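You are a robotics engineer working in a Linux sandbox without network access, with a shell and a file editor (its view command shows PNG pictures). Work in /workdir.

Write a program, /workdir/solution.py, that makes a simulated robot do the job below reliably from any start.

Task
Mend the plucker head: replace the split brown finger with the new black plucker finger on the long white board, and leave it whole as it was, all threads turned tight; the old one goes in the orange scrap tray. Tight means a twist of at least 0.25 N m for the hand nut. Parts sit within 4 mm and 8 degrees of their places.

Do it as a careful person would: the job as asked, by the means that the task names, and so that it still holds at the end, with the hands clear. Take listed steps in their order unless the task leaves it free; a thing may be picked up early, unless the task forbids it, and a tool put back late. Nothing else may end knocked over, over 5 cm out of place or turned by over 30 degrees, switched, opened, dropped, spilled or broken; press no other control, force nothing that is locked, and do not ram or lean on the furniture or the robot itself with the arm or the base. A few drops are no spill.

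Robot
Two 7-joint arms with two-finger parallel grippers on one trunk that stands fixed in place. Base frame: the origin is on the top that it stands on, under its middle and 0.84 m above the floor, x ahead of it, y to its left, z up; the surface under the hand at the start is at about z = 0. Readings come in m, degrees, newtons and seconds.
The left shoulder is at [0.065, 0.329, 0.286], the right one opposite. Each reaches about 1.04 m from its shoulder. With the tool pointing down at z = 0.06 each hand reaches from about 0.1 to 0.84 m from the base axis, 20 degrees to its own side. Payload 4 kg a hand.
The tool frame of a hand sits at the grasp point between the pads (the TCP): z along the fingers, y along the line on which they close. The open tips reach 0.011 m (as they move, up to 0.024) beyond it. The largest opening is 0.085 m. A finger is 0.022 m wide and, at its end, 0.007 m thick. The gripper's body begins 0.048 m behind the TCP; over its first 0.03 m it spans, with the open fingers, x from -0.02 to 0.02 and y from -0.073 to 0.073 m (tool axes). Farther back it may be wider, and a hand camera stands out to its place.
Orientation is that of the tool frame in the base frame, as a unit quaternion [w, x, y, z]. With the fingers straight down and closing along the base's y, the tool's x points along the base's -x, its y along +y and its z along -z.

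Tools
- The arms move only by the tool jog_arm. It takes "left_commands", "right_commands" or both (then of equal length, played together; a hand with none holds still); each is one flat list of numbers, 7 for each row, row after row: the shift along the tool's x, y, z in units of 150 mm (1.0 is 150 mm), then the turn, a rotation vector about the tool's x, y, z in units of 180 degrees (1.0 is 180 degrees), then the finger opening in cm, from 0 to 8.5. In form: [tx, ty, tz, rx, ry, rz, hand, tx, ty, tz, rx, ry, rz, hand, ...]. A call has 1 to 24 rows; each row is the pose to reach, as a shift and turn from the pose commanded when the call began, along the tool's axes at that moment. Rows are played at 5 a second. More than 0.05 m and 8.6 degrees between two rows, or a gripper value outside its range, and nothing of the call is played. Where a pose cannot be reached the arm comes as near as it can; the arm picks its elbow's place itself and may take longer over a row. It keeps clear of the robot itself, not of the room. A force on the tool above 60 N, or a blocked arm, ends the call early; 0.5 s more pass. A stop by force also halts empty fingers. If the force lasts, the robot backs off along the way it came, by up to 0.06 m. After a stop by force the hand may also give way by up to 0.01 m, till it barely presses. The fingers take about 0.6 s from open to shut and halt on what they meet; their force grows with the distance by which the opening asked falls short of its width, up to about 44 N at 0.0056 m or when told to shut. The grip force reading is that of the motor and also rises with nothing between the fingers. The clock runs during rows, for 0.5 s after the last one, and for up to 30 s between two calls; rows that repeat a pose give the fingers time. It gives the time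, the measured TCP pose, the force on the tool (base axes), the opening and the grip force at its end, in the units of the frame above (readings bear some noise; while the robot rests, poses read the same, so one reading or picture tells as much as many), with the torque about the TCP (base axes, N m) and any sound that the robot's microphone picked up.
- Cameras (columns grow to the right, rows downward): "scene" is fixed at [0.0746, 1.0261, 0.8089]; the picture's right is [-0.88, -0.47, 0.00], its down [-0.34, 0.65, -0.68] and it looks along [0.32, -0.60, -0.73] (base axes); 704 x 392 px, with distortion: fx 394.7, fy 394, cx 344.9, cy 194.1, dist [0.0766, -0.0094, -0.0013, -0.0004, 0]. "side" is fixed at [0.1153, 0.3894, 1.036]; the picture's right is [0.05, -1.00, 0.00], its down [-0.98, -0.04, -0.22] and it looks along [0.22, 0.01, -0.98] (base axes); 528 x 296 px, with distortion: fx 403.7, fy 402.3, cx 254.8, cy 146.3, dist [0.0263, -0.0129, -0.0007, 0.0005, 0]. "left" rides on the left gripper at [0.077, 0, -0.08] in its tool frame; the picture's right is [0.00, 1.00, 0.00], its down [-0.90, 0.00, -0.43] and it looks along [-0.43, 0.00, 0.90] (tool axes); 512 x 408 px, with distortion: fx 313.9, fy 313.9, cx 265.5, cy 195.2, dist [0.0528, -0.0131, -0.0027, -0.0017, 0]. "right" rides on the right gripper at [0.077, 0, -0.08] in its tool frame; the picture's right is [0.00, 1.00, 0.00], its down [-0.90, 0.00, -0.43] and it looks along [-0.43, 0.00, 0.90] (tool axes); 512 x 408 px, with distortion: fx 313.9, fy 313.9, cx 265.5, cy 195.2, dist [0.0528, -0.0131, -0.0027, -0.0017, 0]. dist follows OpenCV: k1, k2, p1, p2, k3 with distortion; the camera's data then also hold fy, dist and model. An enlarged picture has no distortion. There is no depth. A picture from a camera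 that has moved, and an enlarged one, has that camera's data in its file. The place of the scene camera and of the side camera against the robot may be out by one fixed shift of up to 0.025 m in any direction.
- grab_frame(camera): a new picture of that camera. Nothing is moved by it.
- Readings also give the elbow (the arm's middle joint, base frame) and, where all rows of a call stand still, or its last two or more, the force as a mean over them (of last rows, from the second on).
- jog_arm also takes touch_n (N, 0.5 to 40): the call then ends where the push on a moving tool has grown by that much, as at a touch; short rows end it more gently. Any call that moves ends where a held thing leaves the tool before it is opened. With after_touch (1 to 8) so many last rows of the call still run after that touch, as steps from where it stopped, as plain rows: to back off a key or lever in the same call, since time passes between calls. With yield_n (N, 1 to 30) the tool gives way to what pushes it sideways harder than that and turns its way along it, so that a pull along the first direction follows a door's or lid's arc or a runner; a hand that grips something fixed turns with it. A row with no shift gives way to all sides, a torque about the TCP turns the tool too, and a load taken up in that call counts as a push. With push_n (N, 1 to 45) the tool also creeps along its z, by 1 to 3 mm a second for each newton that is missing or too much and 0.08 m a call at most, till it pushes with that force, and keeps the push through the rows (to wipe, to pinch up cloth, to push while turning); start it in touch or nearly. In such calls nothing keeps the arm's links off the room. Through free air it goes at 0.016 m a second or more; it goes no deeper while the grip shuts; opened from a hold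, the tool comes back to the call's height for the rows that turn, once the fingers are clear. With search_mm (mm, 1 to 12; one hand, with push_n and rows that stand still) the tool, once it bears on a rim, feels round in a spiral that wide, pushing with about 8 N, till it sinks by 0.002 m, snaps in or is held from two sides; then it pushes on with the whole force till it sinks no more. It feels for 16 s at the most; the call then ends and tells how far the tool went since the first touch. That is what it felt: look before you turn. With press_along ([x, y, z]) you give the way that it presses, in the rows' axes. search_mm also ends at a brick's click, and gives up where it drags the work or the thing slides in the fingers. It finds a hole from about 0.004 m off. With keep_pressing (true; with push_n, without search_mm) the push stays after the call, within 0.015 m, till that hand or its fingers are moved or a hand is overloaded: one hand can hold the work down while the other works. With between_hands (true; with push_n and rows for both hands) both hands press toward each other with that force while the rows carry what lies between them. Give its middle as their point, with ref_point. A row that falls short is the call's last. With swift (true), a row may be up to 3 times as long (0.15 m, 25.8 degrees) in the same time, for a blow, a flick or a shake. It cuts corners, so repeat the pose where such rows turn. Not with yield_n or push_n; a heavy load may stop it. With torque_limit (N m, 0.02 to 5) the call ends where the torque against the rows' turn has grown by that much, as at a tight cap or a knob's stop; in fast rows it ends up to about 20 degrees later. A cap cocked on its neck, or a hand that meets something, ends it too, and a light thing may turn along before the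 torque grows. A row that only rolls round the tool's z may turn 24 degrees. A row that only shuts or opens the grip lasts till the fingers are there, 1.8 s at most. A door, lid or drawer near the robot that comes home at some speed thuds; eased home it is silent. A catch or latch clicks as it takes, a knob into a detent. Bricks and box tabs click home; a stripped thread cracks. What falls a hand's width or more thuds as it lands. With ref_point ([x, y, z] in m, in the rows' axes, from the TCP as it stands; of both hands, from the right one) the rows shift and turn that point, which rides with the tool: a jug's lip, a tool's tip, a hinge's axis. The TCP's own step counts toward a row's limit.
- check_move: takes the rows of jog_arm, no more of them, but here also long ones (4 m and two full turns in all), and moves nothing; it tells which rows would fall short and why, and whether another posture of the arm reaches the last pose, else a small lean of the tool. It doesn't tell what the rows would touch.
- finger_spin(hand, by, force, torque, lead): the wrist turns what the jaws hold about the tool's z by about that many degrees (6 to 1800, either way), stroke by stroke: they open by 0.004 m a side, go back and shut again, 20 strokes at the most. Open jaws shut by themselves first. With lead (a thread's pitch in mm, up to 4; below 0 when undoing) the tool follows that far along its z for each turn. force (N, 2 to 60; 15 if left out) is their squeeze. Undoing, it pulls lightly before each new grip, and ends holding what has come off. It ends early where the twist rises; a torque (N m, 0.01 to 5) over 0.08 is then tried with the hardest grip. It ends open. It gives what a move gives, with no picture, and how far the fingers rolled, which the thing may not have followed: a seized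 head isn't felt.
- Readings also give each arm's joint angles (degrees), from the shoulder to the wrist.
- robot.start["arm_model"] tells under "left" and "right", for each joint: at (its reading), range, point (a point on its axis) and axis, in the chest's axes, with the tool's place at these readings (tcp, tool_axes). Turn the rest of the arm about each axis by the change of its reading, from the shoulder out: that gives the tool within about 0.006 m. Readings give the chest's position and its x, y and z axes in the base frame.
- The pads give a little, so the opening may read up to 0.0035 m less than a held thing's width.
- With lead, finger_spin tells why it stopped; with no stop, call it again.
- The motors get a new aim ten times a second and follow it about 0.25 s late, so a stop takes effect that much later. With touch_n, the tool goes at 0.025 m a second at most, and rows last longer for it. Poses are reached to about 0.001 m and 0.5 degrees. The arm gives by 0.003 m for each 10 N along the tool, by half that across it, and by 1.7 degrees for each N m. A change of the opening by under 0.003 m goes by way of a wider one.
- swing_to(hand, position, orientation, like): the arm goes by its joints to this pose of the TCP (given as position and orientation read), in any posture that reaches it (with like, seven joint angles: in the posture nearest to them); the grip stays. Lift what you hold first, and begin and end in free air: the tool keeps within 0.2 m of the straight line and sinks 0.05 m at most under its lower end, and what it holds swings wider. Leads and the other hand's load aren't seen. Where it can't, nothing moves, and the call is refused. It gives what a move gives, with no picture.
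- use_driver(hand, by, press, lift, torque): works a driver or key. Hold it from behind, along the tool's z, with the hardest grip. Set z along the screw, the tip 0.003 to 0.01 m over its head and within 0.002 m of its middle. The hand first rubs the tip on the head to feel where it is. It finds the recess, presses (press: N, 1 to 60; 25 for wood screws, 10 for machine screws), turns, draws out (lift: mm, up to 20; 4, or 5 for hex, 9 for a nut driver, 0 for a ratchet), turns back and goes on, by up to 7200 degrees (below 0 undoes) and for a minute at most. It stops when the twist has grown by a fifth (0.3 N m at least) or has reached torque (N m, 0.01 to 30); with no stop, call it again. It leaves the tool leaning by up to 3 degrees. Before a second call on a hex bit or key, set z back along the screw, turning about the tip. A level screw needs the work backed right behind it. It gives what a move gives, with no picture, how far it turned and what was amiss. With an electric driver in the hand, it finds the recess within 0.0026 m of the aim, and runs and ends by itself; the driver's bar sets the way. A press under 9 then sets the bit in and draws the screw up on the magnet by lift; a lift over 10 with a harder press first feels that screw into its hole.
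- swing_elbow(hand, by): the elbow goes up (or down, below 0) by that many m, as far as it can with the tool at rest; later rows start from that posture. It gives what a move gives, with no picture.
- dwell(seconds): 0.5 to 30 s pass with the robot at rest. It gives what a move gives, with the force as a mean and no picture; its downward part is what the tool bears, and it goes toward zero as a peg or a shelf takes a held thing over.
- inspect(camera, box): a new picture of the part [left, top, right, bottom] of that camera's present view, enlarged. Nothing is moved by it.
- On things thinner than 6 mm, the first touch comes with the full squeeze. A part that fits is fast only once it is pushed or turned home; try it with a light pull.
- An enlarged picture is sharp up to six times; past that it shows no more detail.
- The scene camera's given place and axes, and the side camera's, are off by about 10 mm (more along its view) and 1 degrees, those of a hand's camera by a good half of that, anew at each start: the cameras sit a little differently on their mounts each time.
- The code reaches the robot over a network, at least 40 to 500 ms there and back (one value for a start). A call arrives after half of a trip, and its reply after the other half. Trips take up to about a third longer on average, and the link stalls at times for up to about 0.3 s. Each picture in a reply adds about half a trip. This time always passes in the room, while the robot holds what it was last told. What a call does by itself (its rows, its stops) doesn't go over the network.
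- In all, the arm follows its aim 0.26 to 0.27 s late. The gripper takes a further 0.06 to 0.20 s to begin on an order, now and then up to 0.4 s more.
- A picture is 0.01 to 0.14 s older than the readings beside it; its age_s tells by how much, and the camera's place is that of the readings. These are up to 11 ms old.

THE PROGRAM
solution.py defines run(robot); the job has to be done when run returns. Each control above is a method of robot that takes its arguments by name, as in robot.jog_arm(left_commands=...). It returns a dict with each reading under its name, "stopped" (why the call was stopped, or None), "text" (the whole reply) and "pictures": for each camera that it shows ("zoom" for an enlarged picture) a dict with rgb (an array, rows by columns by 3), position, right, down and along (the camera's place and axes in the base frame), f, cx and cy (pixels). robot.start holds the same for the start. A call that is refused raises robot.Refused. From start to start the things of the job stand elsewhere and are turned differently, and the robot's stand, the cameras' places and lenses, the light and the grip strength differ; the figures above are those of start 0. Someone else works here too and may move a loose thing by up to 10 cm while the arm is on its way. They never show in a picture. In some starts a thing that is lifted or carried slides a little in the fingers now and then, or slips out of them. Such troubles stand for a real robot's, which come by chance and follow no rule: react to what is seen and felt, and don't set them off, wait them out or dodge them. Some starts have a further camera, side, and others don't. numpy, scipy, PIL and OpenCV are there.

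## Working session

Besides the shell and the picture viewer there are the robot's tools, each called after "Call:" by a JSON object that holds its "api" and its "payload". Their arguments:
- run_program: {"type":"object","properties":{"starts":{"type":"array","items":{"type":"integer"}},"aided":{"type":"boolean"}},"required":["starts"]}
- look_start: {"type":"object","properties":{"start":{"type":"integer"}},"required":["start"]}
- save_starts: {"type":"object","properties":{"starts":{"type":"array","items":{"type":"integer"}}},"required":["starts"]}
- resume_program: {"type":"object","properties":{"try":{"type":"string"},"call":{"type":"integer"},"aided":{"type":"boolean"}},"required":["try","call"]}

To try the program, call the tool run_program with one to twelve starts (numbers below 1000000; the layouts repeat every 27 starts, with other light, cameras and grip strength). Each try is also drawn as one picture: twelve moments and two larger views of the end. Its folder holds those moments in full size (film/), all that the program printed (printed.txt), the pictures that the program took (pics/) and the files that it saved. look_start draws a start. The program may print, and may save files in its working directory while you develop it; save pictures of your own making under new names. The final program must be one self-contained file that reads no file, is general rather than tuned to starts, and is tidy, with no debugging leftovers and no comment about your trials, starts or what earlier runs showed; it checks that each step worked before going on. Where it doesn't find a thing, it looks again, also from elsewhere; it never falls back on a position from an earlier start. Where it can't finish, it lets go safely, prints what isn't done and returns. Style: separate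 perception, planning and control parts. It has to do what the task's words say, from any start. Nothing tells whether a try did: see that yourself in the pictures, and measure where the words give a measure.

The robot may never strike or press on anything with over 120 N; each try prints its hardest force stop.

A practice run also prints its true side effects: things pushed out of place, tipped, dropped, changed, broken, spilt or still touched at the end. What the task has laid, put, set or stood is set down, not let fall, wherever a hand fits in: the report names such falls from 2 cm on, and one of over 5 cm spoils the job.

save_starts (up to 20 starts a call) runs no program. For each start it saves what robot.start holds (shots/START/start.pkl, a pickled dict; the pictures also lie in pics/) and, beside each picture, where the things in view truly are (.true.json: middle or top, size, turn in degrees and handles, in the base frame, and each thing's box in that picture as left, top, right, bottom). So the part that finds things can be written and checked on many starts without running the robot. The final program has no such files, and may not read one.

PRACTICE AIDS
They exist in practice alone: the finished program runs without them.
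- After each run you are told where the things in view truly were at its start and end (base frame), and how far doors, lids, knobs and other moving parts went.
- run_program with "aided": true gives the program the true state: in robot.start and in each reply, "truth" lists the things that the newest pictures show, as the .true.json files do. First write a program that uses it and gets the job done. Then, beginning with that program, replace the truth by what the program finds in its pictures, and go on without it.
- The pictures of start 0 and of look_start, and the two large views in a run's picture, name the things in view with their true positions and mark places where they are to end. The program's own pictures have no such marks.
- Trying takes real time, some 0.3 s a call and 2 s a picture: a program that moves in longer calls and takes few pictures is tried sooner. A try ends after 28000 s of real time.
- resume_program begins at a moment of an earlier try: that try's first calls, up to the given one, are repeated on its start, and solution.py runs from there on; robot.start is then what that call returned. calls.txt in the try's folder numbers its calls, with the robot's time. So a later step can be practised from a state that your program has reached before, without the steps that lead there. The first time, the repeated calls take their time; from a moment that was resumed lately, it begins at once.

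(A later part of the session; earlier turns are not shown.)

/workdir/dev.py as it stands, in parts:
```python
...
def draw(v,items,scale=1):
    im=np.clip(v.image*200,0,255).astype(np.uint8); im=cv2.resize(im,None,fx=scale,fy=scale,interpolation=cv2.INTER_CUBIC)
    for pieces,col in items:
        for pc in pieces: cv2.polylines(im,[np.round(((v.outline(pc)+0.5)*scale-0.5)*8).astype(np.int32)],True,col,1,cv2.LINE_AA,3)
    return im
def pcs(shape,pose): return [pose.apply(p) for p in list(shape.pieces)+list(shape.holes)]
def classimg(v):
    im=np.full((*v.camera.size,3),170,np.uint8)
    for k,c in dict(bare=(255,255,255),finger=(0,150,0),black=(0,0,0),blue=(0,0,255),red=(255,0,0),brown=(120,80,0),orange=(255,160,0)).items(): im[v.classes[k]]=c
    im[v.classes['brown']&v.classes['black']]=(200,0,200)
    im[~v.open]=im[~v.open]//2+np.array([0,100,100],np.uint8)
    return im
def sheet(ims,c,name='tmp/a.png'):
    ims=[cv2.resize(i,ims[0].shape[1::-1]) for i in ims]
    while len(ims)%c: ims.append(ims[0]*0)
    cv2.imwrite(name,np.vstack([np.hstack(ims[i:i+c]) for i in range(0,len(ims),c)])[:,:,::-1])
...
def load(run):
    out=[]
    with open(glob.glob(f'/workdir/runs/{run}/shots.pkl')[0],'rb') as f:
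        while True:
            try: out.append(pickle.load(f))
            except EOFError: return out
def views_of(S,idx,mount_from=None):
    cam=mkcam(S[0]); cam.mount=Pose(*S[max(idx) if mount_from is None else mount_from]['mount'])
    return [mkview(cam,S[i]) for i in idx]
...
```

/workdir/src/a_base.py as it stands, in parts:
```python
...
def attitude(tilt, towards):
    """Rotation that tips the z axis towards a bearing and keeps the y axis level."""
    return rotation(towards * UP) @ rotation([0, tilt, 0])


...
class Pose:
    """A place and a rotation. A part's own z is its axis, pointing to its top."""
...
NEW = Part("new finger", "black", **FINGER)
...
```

```bash
cd /workdir && for s in 315 281 288 180; do echo == $s; grep -A1 '= find_part new\|check_grip' runs/031_start$s/log.txt | grep -v '^--' | cut -c1-230; done
```

```text
== 315
   = find_part new finger [v0, v1, v2 ..4] -> [<[537.8 183.2  13.8] t98.0>13 s-167>] (12.3s)
     TRUE [([0.538, 0.183, 0.011], 98, -159.0)] match [np.float64(0.81)]
   = find_part new finger [v9, v10] <[537.8 183.2  13.8] t98.0>13 s-167> 0.6200 -> [<[538.5 182.8  12. ] t98.0>13 s-167>] (0.6s)
     TRUE [([0.538, 0.183, 0.011], 98, -159.0)] match [np.float64(0.76)]
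  = find_part new finger [v11, v12] <[538.5 182.8  12. ] t98.0>13 s-167> 0.6200 -> [<[537.9 183.5  10.7] t98.0>13 s-167>] (1.6s)
    TRUE [([0.538, 0.183, 0.011], 98, -159.0)] match [np.float64(0.77)]
   = check_grip new finger <[ 5.   0.  18.4] t50.2>180 s0> v14 -> None (0.5s)
     TRUE [([0.537, 0.184, 0.067], 95, -144.0)] was <[537.7 184.1  66.2] t98.0>13 s-167> now None
    = check_grip new finger <[ 5.   0.  18.4] t50.2>180 s0> v15 -> <[ 5.6  0.1 16.9] t50.2>180 s0> (0.5s)
      TRUE [([0.282, 0.549, 0.079], 94, -38.0)] was <[282.5 549.2  77.2] t97.8>120 s-62> now <[283.1 548.   78.1] t97.8>120 s-62>
   = find_part new finger [v22, v23] <[278.  551.   25.6] t98.5>120 s-61> 0.6200 -> [<[277.8 552.2  25.1] t98.0>119 s-61>] (6.1s)
     TRUE [([0.278, 0.552, 0.025], 98, -30.0)] match [np.float64(0.64)]
  = find_part new finger [v24, v25] <[277.8 552.2  25.1] t98.0>119 s-61> 0.6200 -> [<[279.7 553.3  31. ] t81.5>115 s67>] (4.2s)
    TRUE [([0.278, 0.552, 0.025], 98, -30.0)] match [np.float64(0.73)]
   = check_grip new finger <[ 2.5  0.  23.4] t155.1>-180 s-163> v27 -> <[ 2.8 -0.7 23.7] t155.1>-180 s-163> (0.1s)
     TRUE [([0.279, 0.554, 0.064], 98, -8.0)] was <[279.6 554.   70.4] t81.3>115 s67> now <[280.4 554.   70.4] t81.3>115 s67>
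    = check_grip new finger <[ 2.8 -0.7 23.7] t155.1>-180 s-163> v28 -> <[ 2.9 -0.9 23.6] t155.1>-180 s-163> (0.1s)
      TRUE [([0.279, 0.453, 0.092], 17, -130.0)] was <[280.6 458.3  93.2] t0.3>-124 s-127> now <[280.4 458.5  93.3] t0.3>-124 s-127>
   = find_part new finger [v35, v36] <[279.2 460.   50.7] t0.3>39 s-127> 0.6200 -> [<[257.1 423.   22.7] t98.0>-119 s61>] (3.4s)
     TRUE [([0.257, 0.424, 0.025], 98, 101.0)] match [np.float64(0.79)]
   = find_part new finger [v37, v38] <[257.1 423.   22.7] t98.0>-119 s61> 0.6200 -> [<[256.8 423.4  23.6] t98.0>-120 s60>] (13.2s)
     TRUE [([0.257, 0.424, 0.025], 98, 101.0)] match [np.float64(0.7)]
  = find_part new finger [v39, v40] <[256.8 423.4  23.6] t98.0>-120 s60> 0.6200 -> [<[256.9 423.5  24.5] t98.0>-120 s60>] (11.1s)
    TRUE [([0.257, 0.424, 0.025], 98, 101.0)] match [np.float64(0.69)]
   = check_grip new finger <[ 6.4  0.  16. ] t69.7>180 s0> v42 -> <[ 6.   0.  15.3] t69.7>180 s0> (0.3s)
     TRUE [([0.256, 0.424, 0.067], 98, 118.0)] was <[255.5 423.9  66.8] t98.0>-120 s60> now <[255.4 423.7  67.6] t98.0>-120 s60>
    = check_grip new finger <[ 6.   0.  15.3] t69.7>180 s0> v43 -> <[ 6.1 -0.  15.1] t69.7>180 s0> (0.2s)
      TRUE [([0.242, 0.6, 0.067], 98, -3.0)] was <[241.  600.3  67.6] t98.1>120 s-59> now <[241.  600.2  67.8] t98.1>120 s-59>
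   = find_part new finger [v50, v51] <[240.9 598.9  25.3] t98.1>120 s-59> 0.6200 -> [<[240.6 598.9  25. ] t98.0>119 s-61>] (5.3s)
     TRUE [([0.241, 0.599, 0.024], 98, 2.0)] match [np.float64(0.63)]
  = find_part new finger [v52, v53] <[240.6 598.9  25. ] t98.0>119 s-61> 0.6200 -> [<[240.3 598.9  25.1] t98.0>119 s-61>] (1.5s)
    TRUE [([0.241, 0.599, 0.024], 98, 2.0)] match [np.float64(0.64)]
   = check_grip new finger <[ 4.7  0.  28.8] t134.6>-180 s-180> v55 -> <[ 3.2  0.  30.5] t134.6>-180 s-180> (0.0s)
     TRUE [([0.24, 0.6, 0.065], 98, 3.0)] was <[239.6 600.5  65.5] t98.2>118 s-60> now <[239.8 600.1  63.3] t98.2>118 s-60>
    = check_grip new finger <[ 3.2  0.  30.5] t134.6>-180 s-180> v56 -> <[ 3.3  0.1 30.5] t134.6>-180 s-180> (0.1s)
      TRUE [([0.32, 0.482, 0.092], 1, -98.0)] was <[321.  480.6  93. ] t0.3>139 s-82> now <[321.  480.8  92.9] t0.3>139 s-82>
   = find_part new finger [v63, v64] <[318.4 480.3  49.5] t0.3>-62 s-82> 0.6200 -> [<[317.2 481.2  48.3] t0.0>0 s-61>] (0.1s)
     TRUE [([0.318, 0.481, 0.049], 0, -98.0)] match [np.float64(0.78)]
== 281
   = find_part new finger [v0, v1, v2 ..4] -> [<[535.8 166.5  13.4] t98.0>-3 s177>] (14.6s)
     TRUE [([0.537, 0.167, 0.01], 98, -99.0)] match [np.float64(0.83)]
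   = find_part new finger [v9, v10] <[535.8 166.5  13.4] t98.0>-3 s177> 0.6200 -> [<[536.8 166.8   9.8] t98.0>-1 s179>] (24.4s)
     TRUE [([0.537, 0.167, 0.01], 98, -99.0)] match [np.float64(0.71)]
  = find_part new finger [v11, v12] <[536.8 166.8   9.8] t98.0>-1 s179> 0.6200 -> [<[536.5 166.9  11.8] t98.0>-1 s179>] (31.2s)
    TRUE [([0.537, 0.167, 0.01], 98, -99.0)] match [np.float64(0.73)]
   = check_grip new finger <[ 5.2  0.  18.2] t49.9>-180 s0> v14 -> None (0.2s)
     TRUE [([0.537, 0.166, 0.067], 97, -98.0)] was <[537.2 165.8  68.2] t98.0>-1 s178> now None
    = check_grip new finger <[ 5.2  0.  18.2] t49.9>-180 s0> v15 -> <[ 7.   0.5 17.2] t49.9>-180 s0> (0.2s)
      TRUE [([0.269, 0.547, 0.077], 97, 24.0)] was <[268.8 546.6  78.6] t98.1>120 s-57> now <[269.4 544.5  78.5] t98.1>120 s-57>
   = find_part new finger [v22, v23] <[269.5 549.7  25.8] t97.7>120 s-61> 0.6200 -> [<[271.4 553.7  29.4] t83.2>116 s-174>] (4.6s)
     TRUE [([0.27, 0.553, 0.024], 98, 22.0)] match [np.float64(0.73)]
  = find_part new finger [v24, v25] <[271.4 553.7  29.4] t83.2>116 s-174> 0.6200 -> [<[271.4 554.3  31.5] t82.3>115 s155>] (2.8s)
    TRUE [([0.27, 0.553, 0.024], 98, 22.0)] match [np.float64(0.74)]
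   = check_grip new finger <[ 3.   0.  23.5] t150.2>-180 s180> v27 -> <[ 2.5 -0.2 24.6] t150.2>-180 s180> (0.2s)
     TRUE [([0.273, 0.552, 0.065], 98, 20.0)] was <[273.4 552.   71.8] t82.3>115 s155> now <[273.8 551.6  70.8] t82.3>115 s155>
    = check_grip new finger <[ 2.5 -0.2 24.6] t150.2>-180 s180> v28 -> <[ 2.5 -0.3 24.4] t150.2>-180 s180> (0.1s)
      TRUE [([0.277, 0.456, 0.091], 16, -160.0)] was <[279.5 461.7  91.4] t0.4>-67 s-112> now <[279.5 461.7  91.5] t0.4>-67 s-112>
   = find_part new finger [v35, v36] <[279.5 461.   50.8] t0.2>73 s-112> 0.6200 -> [<[256.6 424.6  26.5] t98.0>-120 s60>] (8.6s)
     TRUE [([0.256, 0.425, 0.025], 98, 138.0)] match [np.float64(0.8)]
   = find_part new finger [v37, v38] <[256.6 424.6  26.5] t98.0>-120 s60> 0.6200 -> [<[255.7 424.1  24.4] t98.0>-121 s59>] (14.3s)
     TRUE [([0.256, 0.425, 0.025], 98, 138.0)] match [np.float64(0.72)]
  = find_part new finger [v39, v40] <[255.7 424.1  24.4] t98.0>-121 s59> 0.6200 -> [<[255.9 424.5  24.7] t98.0>-121 s59>, <[114.2 341.3   9.2] t98.0>-118 s62>] (12.9s)
    TRUE [([0.256, 0.425, 0.025], 98, 138.0)] match [np.float64(0.72), np.float64(0.62)]
   = check_grip new finger <[ 5.4  0.  16.1] t70.0>180 s-1> v42 -> <[ 4.8  0.5 14.8] t70.0>180 s-1> (0.0s)
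     TRUE [([0.255, 0.424, 0.067], 98, 140.0)] was <[254.5 424.6  66.7] t98.0>-120 s63> now <[254.8 424.   68. ] t98.0>-120 s63>
   = check_grip new finger <[ 4.8  0.5 14.8] t70.0>180 s-1> v43 -> <[ 4.7  0.6 15.1] t70.0>180 s-1> (0.1s)
     TRUE [([0.255, 0.425, 0.075], 98, 140.0)] was <[254.9 424.2  76.2] t98.1>-120 s62> now <[254.9 424.   76. ] t98.1>-120 s62>
   = find_part new finger [v50, v51] <[279.3 200.5  25.3] t98.2>-121 s60> 0.6200 -> [<[278.2 200.8  23.7] t98.0>-121 s59>] (0.4s)
     TRUE [([0.279, 0.201, 0.025], 98, 141.0)] match [np.float64(0.83)]
  = find_part new finger [v52, v53] <[278.2 200.8  23.7] t98.0>-121 s59> 0.6200 -> [<[278.5 201.2  24.4] t98.0>-121 s59>] (0.2s)
    TRUE [([0.279, 0.201, 0.025], 98, 141.0)] match [np.float64(0.83)]
   = check_grip new finger <[ 4.6  0.  29.3] t135.1>180 s-180> v55 -> <[ 3.4  0.5 29.8] t135.1>180 s-180> (0.1s)
     TRUE [([0.278, 0.199, 0.068], 98, 141.0)] was <[278.  199.7  67.8] t97.9>-121 s59> now <[278.2 199.2  66.5] t97.9>-121 s59>
    = check_grip new finger <[ 3.4  0.5 29.8] t135.1>180 s-180> v56 -> <[ 5.3  0.6 32. ] t135.1>180 s-180> (0.0s)
      TRUE [([0.309, 0.12, 0.09], 1, -22.0)] was <[310.4 120.   92.7] t0.4>0 s23> now <[310.5 120.2  89.8] t0.4>0 s23>
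   = find_part new finger [v63, v64] <[310.4 121.6  49.5] t0.3>-10 s23> 0.6200 -> [<[308.5 120.8  49.2] t0.0>0 s-9>] (0.2s)
     TRUE [([0.309, 0.121, 0.049], 0, -23.0)] match [np.float64(0.79)]
== 288
   = find_part new finger [v0, v1, v2 ..4] -> [<[537.7 183.2  11.2] t98.0>14 s-166>] (13.3s)
     TRUE [([0.538, 0.183, 0.011], 98, -159.0)] match [np.float64(0.78)]
   = find_part new finger [v9, v10] <[537.7 183.2  11.2] t98.0>14 s-166> 0.6200 -> [<[537.8 182.8  10. ] t98.0>13 s-167>] (33.0s)
     TRUE [([0.538, 0.183, 0.011], 98, -159.0)] match [np.float64(0.73)]
  = find_part new finger [v11, v12] <[537.8 182.8  10. ] t98.0>13 s-167> 0.6200 -> [<[537.8 182.8   8.6] t98.0>13 s-167>] (49.6s)
    TRUE [([0.538, 0.183, 0.011], 98, -159.0)] match [np.float64(0.7)]
   = check_grip new finger <[ 5.4  0.  21.5] t49.9>-180 s0> v14 -> None (0.2s)
     TRUE [([0.537, 0.182, 0.069], 93, -133.0)] was <[538.2 182.9  65.2] t98.0>13 s-167> now None
    = check_grip new finger <[ 5.4  0.  21.5] t49.9>-180 s0> v15 -> <[ 3.8  0.1 23.4] t49.9>-180 s0> (0.2s)
      TRUE [([0.271, 0.548, 0.081], 93, -20.0)] was <[270.1 548.4  76.8] t97.9>119 s-58> now <[268.9 550.4  75.9] t97.9>119 s-58>
   = find_part new finger [v22, v23] <[289.5 569.4  21.6] t97.7>120 s4> 0.6200 -> [] (3.0s)
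     TRUE [([0.291, 0.567, 0.024], 98, 5.0)] match []
   = find_part new finger [v16, v17, v18 ..4] -> [<[290.6 567.3  23.3] t98.0>121 s-59>, <[119.2 334.9  34.3] t150.2>-144 s60>] (22.9s)
     TRUE [([0.291, 0.567, 0.024], 98, 5.0)] match [np.float64(0.82), np.float64(0.8)]
   = find_part new finger [v24, v25] <[290.6 567.3  23.3] t98.0>121 s-59> 0.6200 -> [] (8.3s)
     TRUE [([0.291, 0.567, 0.024], 98, 5.0)] match []
   = find_part new finger [v32, v33] <[289.5 569.4  21.6] t97.7>120 s4> 0.6200 -> [<[487.5 500.4  13.9] t98.0>-91 s89>] (11.5s)
     TRUE [([0.291, 0.567, 0.024], 98, 5.0)] match [np.float64(0.69)]
   = find_part new finger [v34, v35] <[487.5 500.4  13.9] t98.0>-91 s89> 0.6200 -> [<[294.9 565.1  19. ] t98.0>126 s-54>] (22.4s)
     TRUE [([0.291, 0.567, 0.024], 98, 5.0)] match [np.float64(0.72)]
   = find_part new finger [v26, v27, v28 ..4] -> [<[291.  567.7  22.3] t98.0>122 s-58>, <[120.4 337.8  31. ] t45.6>-51 s-59>] (19.8s)
     TRUE [([0.291, 0.567, 0.024], 98, 5.0)] match [np.float64(0.84), np.float64(0.82)]
   = find_part new finger [v36, v37] <[291.  567.7  22.3] t98.0>122 s-58> 0.6200 -> [] (5.9s)
     TRUE [([0.291, 0.567, 0.024], 98, 5.0)] match []
   = find_part new finger [v38, v39] <[120.4 337.8  31. ] t45.6>-51 s-59> 0.6200 -> [] (4.3s)
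     TRUE [([0.291, 0.567, 0.024], 98, 5.0)] match []
   = find_part new finger [v40, v41, v42 ..5] -> [<[290.8 567.6  23.9] t98.0>121 s-59>] (13.9s)
     TRUE [([0.291, 0.567, 0.024], 98, 5.0)] match [np.float64(0.79)]
   = find_part new finger [v45, v46] <[290.8 567.6  23.9] t98.0>121 s-59> 0.6200 -> [<[293.3 569.4  33.7] t78.2>116 s70>] (2.3s)
     TRUE [([0.291, 0.567, 0.024], 98, 5.0)] match [np.float64(0.69)]
  = find_part new finger [v47, v48] <[293.3 569.4  33.7] t78.2>116 s70> 0.6200 -> [<[292.4 569.3  33. ] t78.1>116 s69>] (2.8s)
    TRUE [([0.291, 0.567, 0.024], 98, 5.0)] match [np.float64(0.74)]
   = check_grip new finger <[ 3.3  0.  19.6] t155.0>-179 s-163> v50 -> <[ 4.4 -0.4 19.9] t155.0>-179 s-163> (0.1s)
     TRUE [([0.292, 0.567, 0.065], 98, -2.0)] was <[291.6 567.2  72.6] t78.1>116 s69> now <[292.4 566.6  73.2] t78.1>116 s69>
    = check_grip new finger <[ 4.4 -0.4 19.9] t155.0>-179 s-163> v51 -> <[ 3.8 -0.6 20.1] t155.0>-179 s-163> (0.1s)
      TRUE [([0.276, 0.452, 0.088], 20, -130.0)] was <[279.1 459.8  90. ] t0.1>57 s-128> now <[278.6 459.4  90.1] t0.1>57 s-128>
   = find_part new finger [v58, v59] <[278.6 460.1  51.5] t0.1>86 s-127> 0.6200 -> [<[261.2 422.4  24.8] t98.0>-112 s68>] (3.6s)
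     TRUE [([0.261, 0.422, 0.025], 98, 123.0)] match [np.float64(0.73)]
   = find_part new finger [v60, v61] <[261.2 422.4  24.8] t98.0>-112 s68> 0.6200 -> [] (2.1s)
     TRUE [([0.261, 0.422, 0.025], 98, 123.0)] match []
   = find_part new finger [v52, v53, v54 ..4] -> [<[261.2 421.9  23.4] t98.0>-112 s68>] (9.0s)
     TRUE [([0.261, 0.422, 0.025], 98, 123.0)] match [np.float64(0.74)]
   = find_part new finger [v62, v63] <[261.2 421.9  23.4] t98.0>-112 s68> 0.6200 -> [] (2.1s)
     TRUE [([0.261, 0.422, 0.025], 98, 123.0)] match []
   = find_part new finger [v64, v65, v66 ..5] -> [<[261.8 422.6  23.6] t98.0>-114 s66>] (17.5s)
     TRUE [([0.261, 0.422, 0.025], 98, 123.0)] match [np.float64(0.66)]
   = find_part new finger [v69, v70] <[261.8 422.6  23.6] t98.0>-114 s66> 0.6200 -> [] (2.8s)
     TRUE [([0.261, 0.422, 0.025], 98, 123.0)] match []
   = find_part new finger [v71, v72, v73 ..8] -> [<[261.5 423.1  23.6] t98.0>-112 s68>] (18.4s)
     TRUE [([0.261, 0.422, 0.025], 98, 123.0)] match [np.float64(0.73)]
   = find_part new finger [v79, v80] <[261.5 423.1  23.6] t98.0>-112 s68> 0.6200 -> [] (3.0s)
     TRUE [([0.261, 0.422, 0.025], 98, 123.0)] match []
   = find_part new finger [v81, v82] <[261.2 422.4  24.8] t98.0>-112 s68> 0.5000 -> [<[260.8 421.9  25.2] t98.0>-112 s68>] (4.0s)
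     TRUE [([0.261, 0.422, 0.025], 98, 123.0)] match [np.float64(0.61)]
  = find_part new finger [v83, v84] <[260.8 421.9  25.2] t98.0>-112 s68> 0.6200 -> [] (3.7s)
    TRUE [([0.261, 0.422, 0.025], 98, 123.0)] match []
  = find_part new finger [v85, v86, v87 ..4] -> [<[260.3 422.2  20.4] t98.0>-113 s67>] (7.9s)
    TRUE [([0.261, 0.422, 0.025], 98, 123.0)] match [np.float64(0.76)]
  = find_part new finger [v89, v90] <[260.3 422.2  20.4] t98.0>-113 s67> 0.6200 -> [] (2.6s)
    TRUE [([0.261, 0.422, 0.025], 98, 123.0)] match []
  = find_part new finger [v91, v92, v93 ..5] -> [<[262.  421.9  24.7] t98.0>-113 s67>] (25.2s)
    TRUE [([0.261, 0.422, 0.025], 98, 123.0)] match [np.float64(0.65)]
  = find_part new finger [v96, v97] <[262.  421.9  24.7] t98.0>-113 s67> 0.6200 -> [<[262.  421.9  24. ] t98.0>-116 s64>] (3.1s)
    TRUE [([0.261, 0.422, 0.025], 98, 123.0)] match [np.float64(0.63)]
   = check_grip new finger <[-6.   0.  20.7] t75.1>-0 s-180> v99 -> <[-6.7 -0.9 20.2] t75.1>-0 s-180> (0.1s)
     TRUE [([0.262, 0.422, 0.068], 98, 135.0)] was <[261.6 421.5  68. ] t98.0>-116 s64> now <[262.7 421.8  68.4] t98.0>-116 s64>
    = check_grip new finger <[-6.7 -0.9 20.2] t75.1>-0 s-180> v100 -> <[-7.2 -0.8 20.4] t75.1>-0 s-180> (0.1s)
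      TRUE [([0.35, 0.561, 0.067], 99, 50.0)] was <[350.1 560.5  66.6] t98.1>150 s32> now <[350.7 560.3  66.5] t98.1>150 s32>
   = find_part new finger [v107, v108] <[348.7 559.8  24.1] t98.3>150 s32> 0.6200 -> [<[349.7 563.4  25.6] t98.0>154 s-26>, <[438.  428.9  73.6] t98.0>139 s-41>] (4.2s)
     TRUE [([0.35, 0.563, 0.025], 98, 35.0)] match [np.float64(0.7), np.float64(0.64)]
  = find_part new finger [v109, v110] <[349.7 563.4  25.6] t98.0>154 s-26> 0.6200 -> [<[349.9 563.   24.5] t98.0>154 s-26>, <[436.7 411.1  39.6] t98.0>141 s-39>] (5.4s)
    TRUE [([0.35, 0.563, 0.025], 98, 35.0)] match [np.float64(0.7), np.float64(0.63)]
   = check_grip new finger <[ 4.5  0.  29.1] t134.8>-180 s-180> v112 -> <[ 3.2 -0.1 30.5] t134.8>-180 s-180> (0.1s)
     TRUE [([0.348, 0.563, 0.066], 98, 36.0)] was <[347.9 562.1  66.4] t97.9>154 s-26> now <[348.2 562.1  64.4] t97.9>154 s-26>
    = check_grip new finger <[ 3.2 -0.1 30.5] t134.8>-180 s-180> v113 -> <[ 2.7  0.1 31. ] t134.8>-180 s-180> (0.1s)
      TRUE [([0.32, 0.484, 0.091], 1, -96.0)] was <[320.5 482.7  91.4] t0.2>-92 s-82> now <[320.8 482.1  91.4] t0.2>-92 s-82>
   = find_part new finger [v120, v121] <[320.4 479.3  49.6] t0.6>135 s-82> 0.6200 -> [<[318.8 481.3  50.4] t0.0>0 s134>] (0.2s)
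     TRUE [([0.319, 0.481, 0.049], 0, -96.0)] match [np.float64(0.75)]
== 180
   = find_part new finger [v0, v1, v2 ..4] -> [<[537.8 183.7  12.5] t98.0>14 s-166>, <[120.6 336.1  35. ] t149.0>123 s-60>] (31.7s)
     TRUE [([0.538, 0.183, 0.011], 98, -159.0)] match [np.float64(0.75), np.float64(0.77)]
   = find_part new finger [v9, v10] <[537.8 183.7  12.5] t98.0>14 s-166> 0.6200 -> [<[538.1 183.   11.3] t98.0>14 s-166>, <[477.5 393.1   8.9] t98.0>84 s-96>] (38.7s)
     TRUE [([0.538, 0.183, 0.011], 98, -159.0)] match [np.float64(0.68), np.float64(0.66)]
  = find_part new finger [v11, v12] <[538.1 183.   11.3] t98.0>14 s-166> 0.6200 -> [<[477.5 390.6  10.1] t98.0>85 s-95>, <[537.8 182.9  10.5] t98.0>13 s-167>] (20.7s)
    TRUE [([0.538, 0.183, 0.011], 98, -159.0)] match [np.float64(0.87), np.float64(0.69)]
  = find_part new finger [v13, v14] <[477.5 390.6  10.1] t98.0>85 s-95> 0.6200 -> [<[515.9 199.8  28.6] t43.7>102 s119>] (14.2s)
    TRUE [([0.538, 0.183, 0.011], 98, -159.0)] match [np.float64(0.81)]
  = find_part new finger [v15, v16, v17 ..4] -> [<[538.  183.3  12.3] t98.0>14 s-166>] (5.7s)
    TRUE [([0.538, 0.183, 0.011], 98, -159.0)] match [np.float64(0.78)]
  = find_part new finger [v19, v20] <[538.  183.3  12.3] t98.0>14 s-166> 0.6200 -> [<[478.1 389.4  11. ] t98.0>84 s-96>, <[538.3 183.3  11.7] t98.0>13 s-167>] (6.8s)
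    TRUE [([0.538, 0.183, 0.011], 98, -159.0)] match [np.float64(0.67), np.float64(0.67)]
  = find_part new finger [v21, v22] <[478.1 389.4  11. ] t98.0>84 s-96> 0.6200 -> [<[514.6 207.1  40.7] t44.9>104 s116>] (4.0s)
    TRUE [([0.538, 0.183, 0.011], 98, -159.0)] match [np.float64(0.86)]
  = find_part new finger [v23, v24, v25 ..5] -> [] (18.9s)
    TRUE [([0.538, 0.183, 0.011], 98, -159.0)] match []
  = find_part new finger [v28, v29, v30 ..8] -> [<[538.4 183.3  12.1] t98.0>13 s-167>, <[222.8 919.4   9.6] t98.0>1 s-179>] (35.8s)
    TRUE [([0.538, 0.183, 0.011], 98, -159.0)] match [np.float64(0.7), np.float64(0.63)]
  = find_part new finger [v36, v37] <[538.4 183.3  12.1] t98.0>13 s-167> 0.6200 -> [<[486.2 429.6   7.1] t98.0>-98 s82>, <[538.  183.4  11.6] t98.0>13 s-167>] (15.6s)
    TRUE [([0.538, 0.183, 0.011], 98, -159.0)] match [np.float64(0.75), np.float64(0.68)]
  = find_part new finger [v38, v39] <[486.2 429.6   7.1] t98.0>-98 s82> 0.6200 -> [] (5.0s)
    TRUE [([0.538, 0.183, 0.011], 98, -159.0)] match []
  = find_part new finger [v40, v41] <[222.8 919.4   9.6] t98.0>1 s-179> 0.6200 -> [] (2.8s)
    TRUE [([0.538, 0.183, 0.011], 98, -159.0)] match []
  = find_part new finger [v42, v43] <[486.2 429.6   7.1] t98.0>-98 s82> 0.5000 -> [] (5.2s)
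    TRUE [([0.538, 0.183, 0.011], 98, -159.0)] match []
  = find_part new finger [v44, v45, v46 ..4] -> [<[537.6 183.9  12.3] t98.0>14 s-166>] (13.9s)
    TRUE [([0.538, 0.183, 0.011], 98, -159.0)] match [np.float64(0.78)]
  = find_part new finger [v48, v49] <[537.6 183.9  12.3] t98.0>14 s-166> 0.5000 -> [<[477.9 394.1  10.2] t98.0>84 s-96>, <[538.2 182.7  10.7] t98.0>14 s-166>] (5.4s)
    TRUE [([0.538, 0.183, 0.011], 98, -159.0)] match [np.float64(0.73), np.float64(0.72)]
  = find_part new finger [v50, v51] <[477.9 394.1  10.2] t98.0>84 s-96> 0.5000 -> [<[520.6 190.5  25.1] t132.4>-63 s123>] (3.4s)
    TRUE [([0.538, 0.183, 0.011], 98, -159.0)] match [np.float64(0.79)]
  = find_part new finger [v52, v53, v54 ..5] -> [] (9.2s)
    TRUE [([0.538, 0.183, 0.011], 98, -159.0)] match []
  = find_part new finger [v57, v58, v59 ..8] -> [<[538.3 182.9  11.5] t98.0>13 s-167>] (18.5s)
    TRUE [([0.538, 0.183, 0.011], 98, -159.0)] match [np.float64(0.71)]
  = find_part new finger [v65, v66] <[538.3 182.9  11.5] t98.0>13 s-167> 0.5000 -> [<[538.1 183.   11.7] t98.0>14 s-166>] (5.1s)
    TRUE [([0.538, 0.183, 0.011], 98, -159.0)] match [np.float64(0.68)]
  = find_part new finger [v74, v75] <[538.1 183.   11.7] t98.0>14 s-166> 0.6200 -> [<[538.2 183.   11.4] t98.0>13 s-167>, <[478.2 391.6   9.9] t98.0>83 s-97>] (7.3s)
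    TRUE [([0.538, 0.183, 0.011], 98, -159.0)] match [np.float64(0.68), np.float64(0.65)]
   = check_grip new finger <[-4.6  0.  18.8] t50.0>1 s-180> v77 -> <[-4.4 -0.1 17.5] t50.0>1 s-180> (0.1s)
     TRUE [([0.537, 0.182, 0.068], 96, -157.0)] was <[537.5 181.7  67.7] t98.1>13 s-166> now <[537.  181.6  68.9] t98.1>13 s-166>
    = check_grip new finger <[-4.4 -0.1 17.5] t50.0>1 s-180> v78 -> <[-3.7  0.2 17.2] t50.0>1 s-180> (0.1s)
      TRUE [([0.341, 0.551, 0.065], 95, -77.0)] was <[340.4 551.5  66.1] t97.7>90 s-88> now <[340.7 551.9  66.6] t97.7>90 s-88>
   = find_part new finger [v85, v86] <[340.5 549.9  27.5] t98.0>90 s-91> 0.6200 -> [<[339.3 550.2  25.5] t98.0>89 s-91>] (3.3s)
     TRUE [([0.339, 0.55, 0.025], 98, -41.0)] match [np.float64(0.62)]
  = find_part new finger [v87, v88] <[339.3 550.2  25.5] t98.0>89 s-91> 0.6200 -> [] (2.6s)
    TRUE [([0.339, 0.55, 0.025], 98, -41.0)] match []
  = find_part new finger [v89, v90, v91 ..4] -> [<[338.8 550.6  24.8] t98.0>89 s-91>] (11.2s)
    TRUE [([0.339, 0.55, 0.025], 98, -41.0)] match [np.float64(0.81)]
  = find_part new finger [v93, v94] <[338.8 550.6  24.8] t98.0>89 s-91> 0.6200 -> [<[339.3 550.1  25.5] t98.0>88 s-92>] (3.4s)
    TRUE [([0.339, 0.55, 0.025], 98, -41.0)] match [np.float64(0.64)]
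   = check_grip new finger <[ 5.1  0.  24.7] t110.4>-180 s179> v96 -> <[ 3.9  0.1 27.4] t110.4>-180 s179> (0.1s)
     TRUE [([0.339, 0.549, 0.067], 98, -88.0)] was <[339.  550.   68.6] t97.7>88 s-93> now <[338.8 549.8  65.7] t97.7>88 s-93>
    = check_grip new finger <[ 3.9  0.1 27.4] t110.4>-180 s179> v97 -> <[ 4.4  0.2 26.8] t110.4>-180 s179> (0.1s)
      TRUE [([0.27, 0.131, 0.07], 98, 64.0)] was <[269.3 130.2  67.9] t97.9>-120 s61> now <[269.5 130.3  68.7] t97.9>-120 s61>
   = find_part new finger [v104, v105] <[269.8 129.6  23.9] t98.0>-120 s61> 0.6200 -> [<[267.9 130.6  25.5] t98.0>-118 s62>] (0.2s)
     TRUE [([0.268, 0.131, 0.025], 98, 10.0)] match [np.float64(0.77)]
  = find_part new finger [v106, v107] <[267.9 130.6  25.5] t98.0>-118 s62> 0.6200 -> [<[268.3 130.4  25.4] t98.0>-118 s62>] (0.2s)
    TRUE [([0.268, 0.131, 0.025], 98, 10.0)] match [np.float64(0.79)]
   = check_grip new finger <[ 3.7  0.  29. ] t135.0>-180 s-180> v109 -> <[ 3.1 -0.7 29.9] t135.0>-180 s-180> (0.1s)
     TRUE [([0.27, 0.132, 0.065], 98, -1.0)] was <[270.2 131.   65.9] t98.1>-118 s62> now <[269.8 131.6  64.9] t98.1>-118 s62>
    = check_grip new finger <[ 3.1 -0.7 29.9] t135.0>-180 s-180> v110 -> <[ 3.  -0.7 29.9] t135.0>-180 s-180> (0.1s)
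      TRUE [([0.351, 0.09, 0.092], 2, 38.0)] was <[351.1  89.6  92.3] t0.1>-95 s22> now <[351.2  89.7  92.3] t0.1>-95 s22>
   = find_part new finger [v117, v118] <[350.5  89.5  49.8] t0.1>157 s23> 0.6200 -> [<[350.1  88.3  50.1] t0.0>0 s158>] (0.2s)
     TRUE [([0.35, 0.089, 0.049], 0, 39.0)] match [np.float64(0.77)]
```

```bash
cd /workdir && cat dev.py && cat show.py
```

```text
import pickle,glob,sys,time,os
for f in sorted(glob.glob(os.environ.get('SRC','/workdir/src')+'/[a-e]_*.py')): exec(compile(open(f).read(),f,'exec'))
np.set_printoptions(suppress=True,precision=2,linewidth=200)
def mkcam(d):
    return Camera(d['pic'],Pose(d['p'],d['R']))
def mkview(cam,d):
    return View(cam,d['pic']['rgb'],Pose(d['p'],d['R']),d.get('w',0.085))
def draw(v,items,scale=1):
    im=np.clip(v.image*200,0,255).astype(np.uint8); im=cv2.resize(im,None,fx=scale,fy=scale,interpolation=cv2.INTER_CUBIC)
    for pieces,col in items:
        for pc in pieces: cv2.polylines(im,[np.round(((v.outline(pc)+0.5)*scale-0.5)*8).astype(np.int32)],True,col,1,cv2.LINE_AA,3)
    return im
def pcs(shape,pose): return [pose.apply(p) for p in list(shape.pieces)+list(shape.holes)]
def classimg(v):
    im=np.full((*v.camera.size,3),170,np.uint8)
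    for k,c in dict(bare=(255,255,255),finger=(0,150,0),black=(0,0,0),blue=(0,0,255),red=(255,0,0),brown=(120,80,0),orange=(255,160,0)).items(): im[v.classes[k]]=c
    im[v.classes['brown']&v.classes['black']]=(200,0,200)
    im[~v.open]=im[~v.open]//2+np.array([0,100,100],np.uint8)
    return im
def sheet(ims,c,name='tmp/a.png'):
    ims=[cv2.resize(i,ims[0].shape[1::-1]) for i in ims]
    while len(ims)%c: ims.append(ims[0]*0)
    cv2.imwrite(name,np.vstack([np.hstack(ims[i:i+c]) for i in range(0,len(ims),c)])[:,:,::-1])
NAMES={'split brown finger':OLD,'black plucker finger':NEW,'hand nut':NUT,'finger plate':PLATE,'plucker hub':HUB}
def truth_of(tr,part):
    c=[t for t in tr if NAMES.get(t['name']) is part]
    if part is NEW:
        hub=np.array([0.37,0.33]); ring=[hub+0.068*heading(22.5+45*k)[:2] for k in range(8) if k!=3]
        c=[t for t in c if min(np.hypot(*(np.array(t['centre'][:2])-r)) for r in ring)>0.012]
    return c[0] if c else None
BYNAME={p.name:p for p in (OLD,NEW,NUT,PLATE)}
def load(run):
    out=[]
    with open(glob.glob(f'/workdir/runs/{run}/shots.pkl')[0],'rb') as f:
        while True:
            try: out.append(pickle.load(f))
            except EOFError: return out
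def views_of(S,idx,mount_from=None):
    cam=mkcam(S[0]); cam.mount=Pose(*S[max(idx) if mount_from is None else mount_from]['mount'])
    return [mkview(cam,S[i]) for i in idx]
def tray_of(t):
    if t is None: return None
    if not isinstance(t,tuple): return Tray(t)
    patch=(np.abs(Pose(*t).inverse().apply(np.dstack([GRID,GRID[...,0]*0]))[...,:2])<[.085,.065]).all(-1); return Tray(depths(patch)[patch])
def bench_of(d):
    pp=lambda x: x and Pose(*x)
    return Bench(hub=pp(d['hub']),tray=tray_of(d['tray']),parts={BYNAME[k]:pp(v) for k,v in d['parts'].items()})
exec(open('dev.py').read())
# show.py run i,j,k [run i,j ...] ; flags: -c classes
args=[a for a in sys.argv[1:] if a[0]!='-']; ims=[]
for run,idx in zip(args[::2],args[1::2]):
    S=load(run)
    for i in map(int,idx.split(',')):
        v=views_of(S,[i])[0]; b=bench_of(S[i]); it=[(pcs(s,p),(0,255,0)) for s,p in b.things()] if '-n' not in sys.argv else []
        if S[i]['load'] and '-n' not in sys.argv: it.append((pcs(BYNAME[S[i]['load']],v.tool@Pose(*S[i]['grip'])),(255,255,0)))
        im=draw(v,it); cv2.putText(im,f'{run} {i}',(4,14),0,0.45,(255,0,255),1); ims.append(im)
        if '-c' in sys.argv: ims.append(classimg(v))
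sheet(ims,min(4,len(ims)) if len(ims)!=6 and len(ims)!=9 else 3)
```

```bash
cd /workdir && python3 show.py -c -n 031_start315 24,25 031_start288 22,23 031_start288 60,61
```

```text
(no output)
```

View /workdir/tmp/a.png

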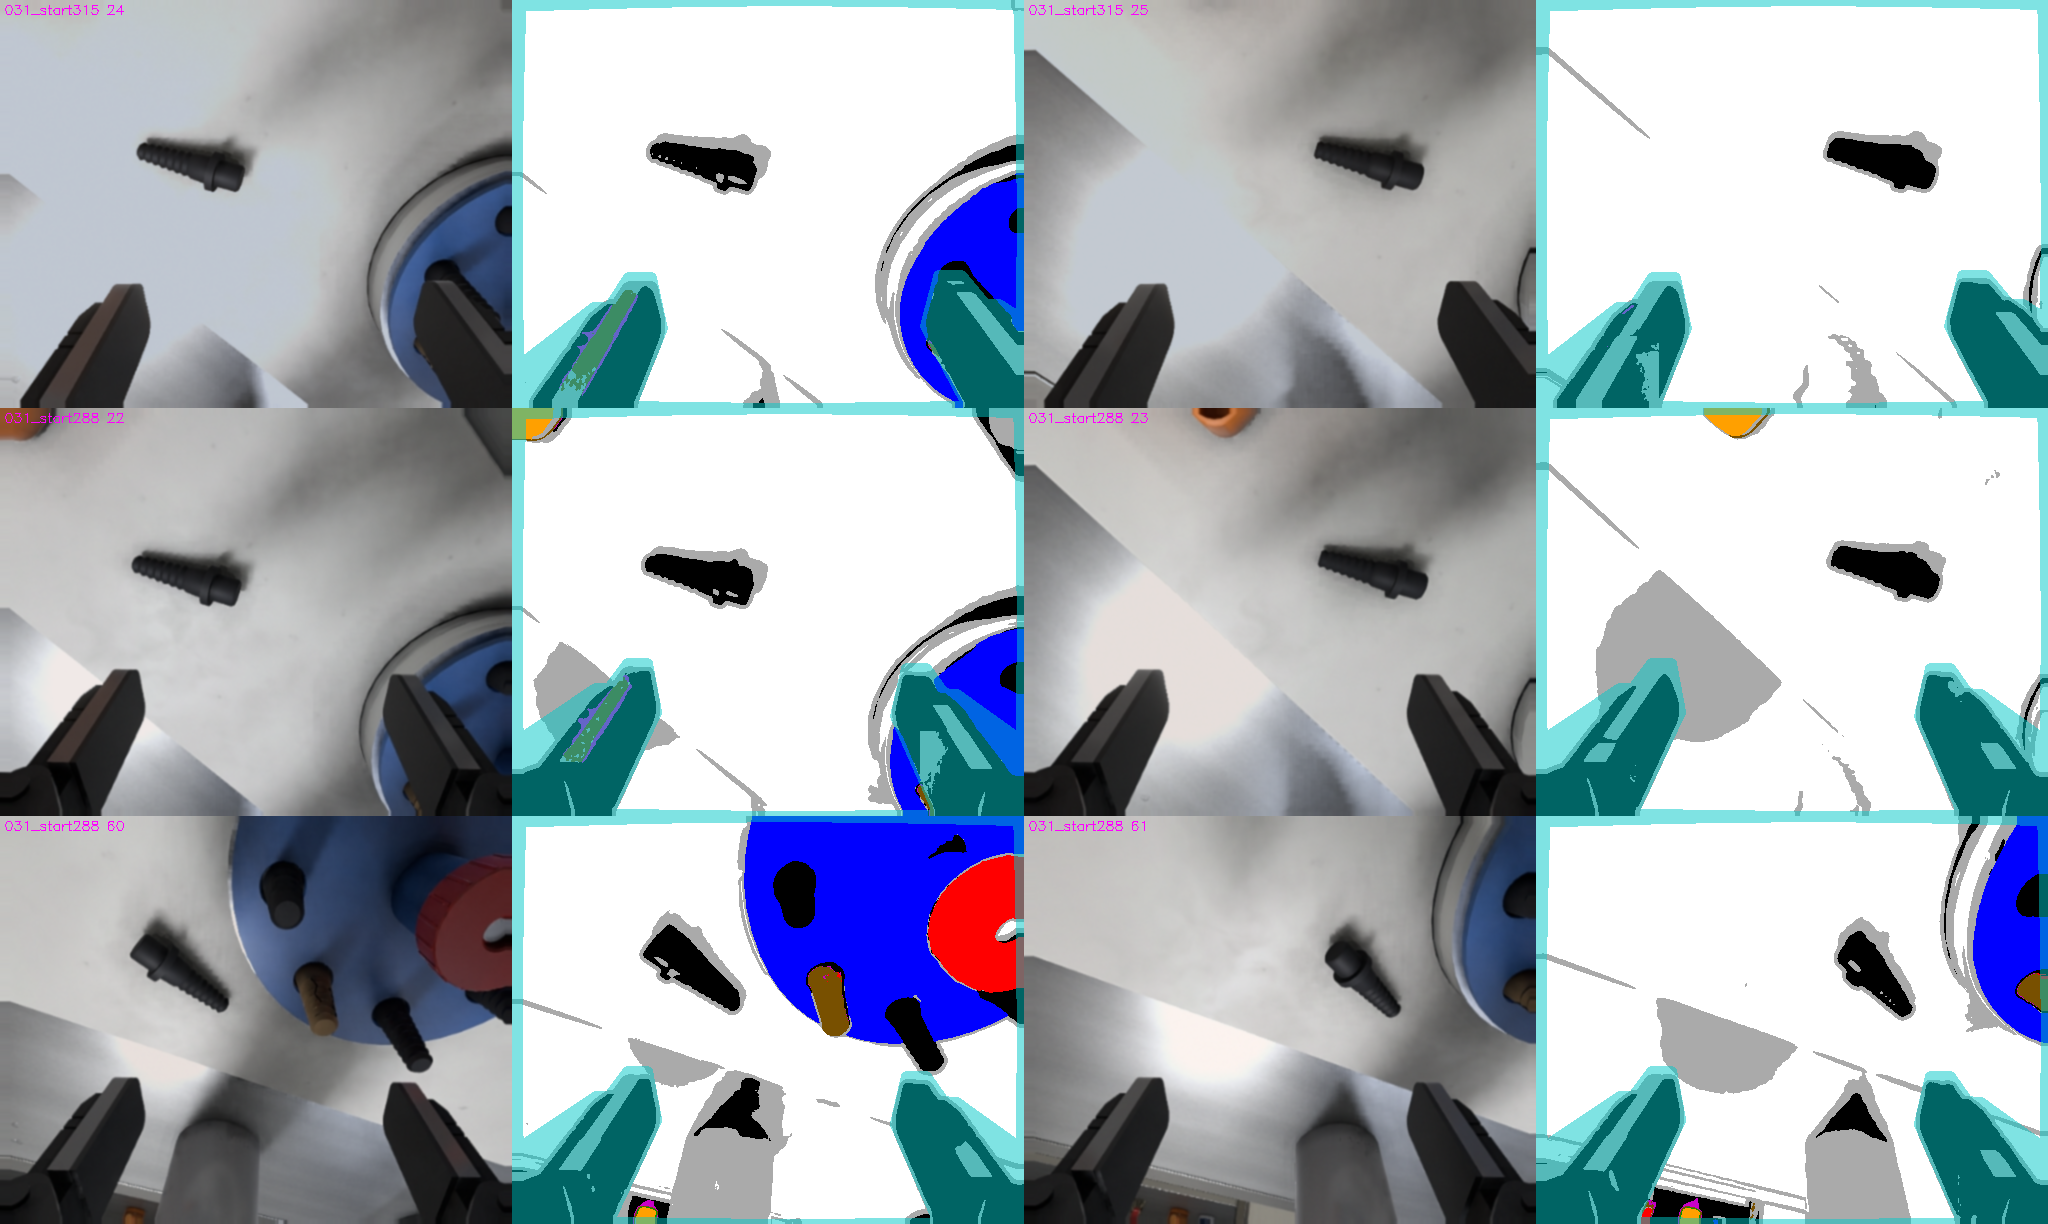

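```bash
cd /workdir && cat > tmp/t5.py <<'E'
exec(open('dev.py').read())
S=load('031_start180'); ims=[]
for idx,p,t,w in (((11,12),(477.5,390.6,10.1),98,85),((13,14),(515.9,199.8,28.6),43.7,102),((0,1),(120.6,336.1,35),149,123)):
    for v in views_of(S,idx,mount_from=11):
        ims.append(draw(v,[(pcs(NEW,Pose(np.array(p)/1000,attitude(t,w))),(0,255,0))])); ims.append(classimg(v))
sheet(ims,4)
E
python3 tmp/t5.py
```

```text
(no output)
```

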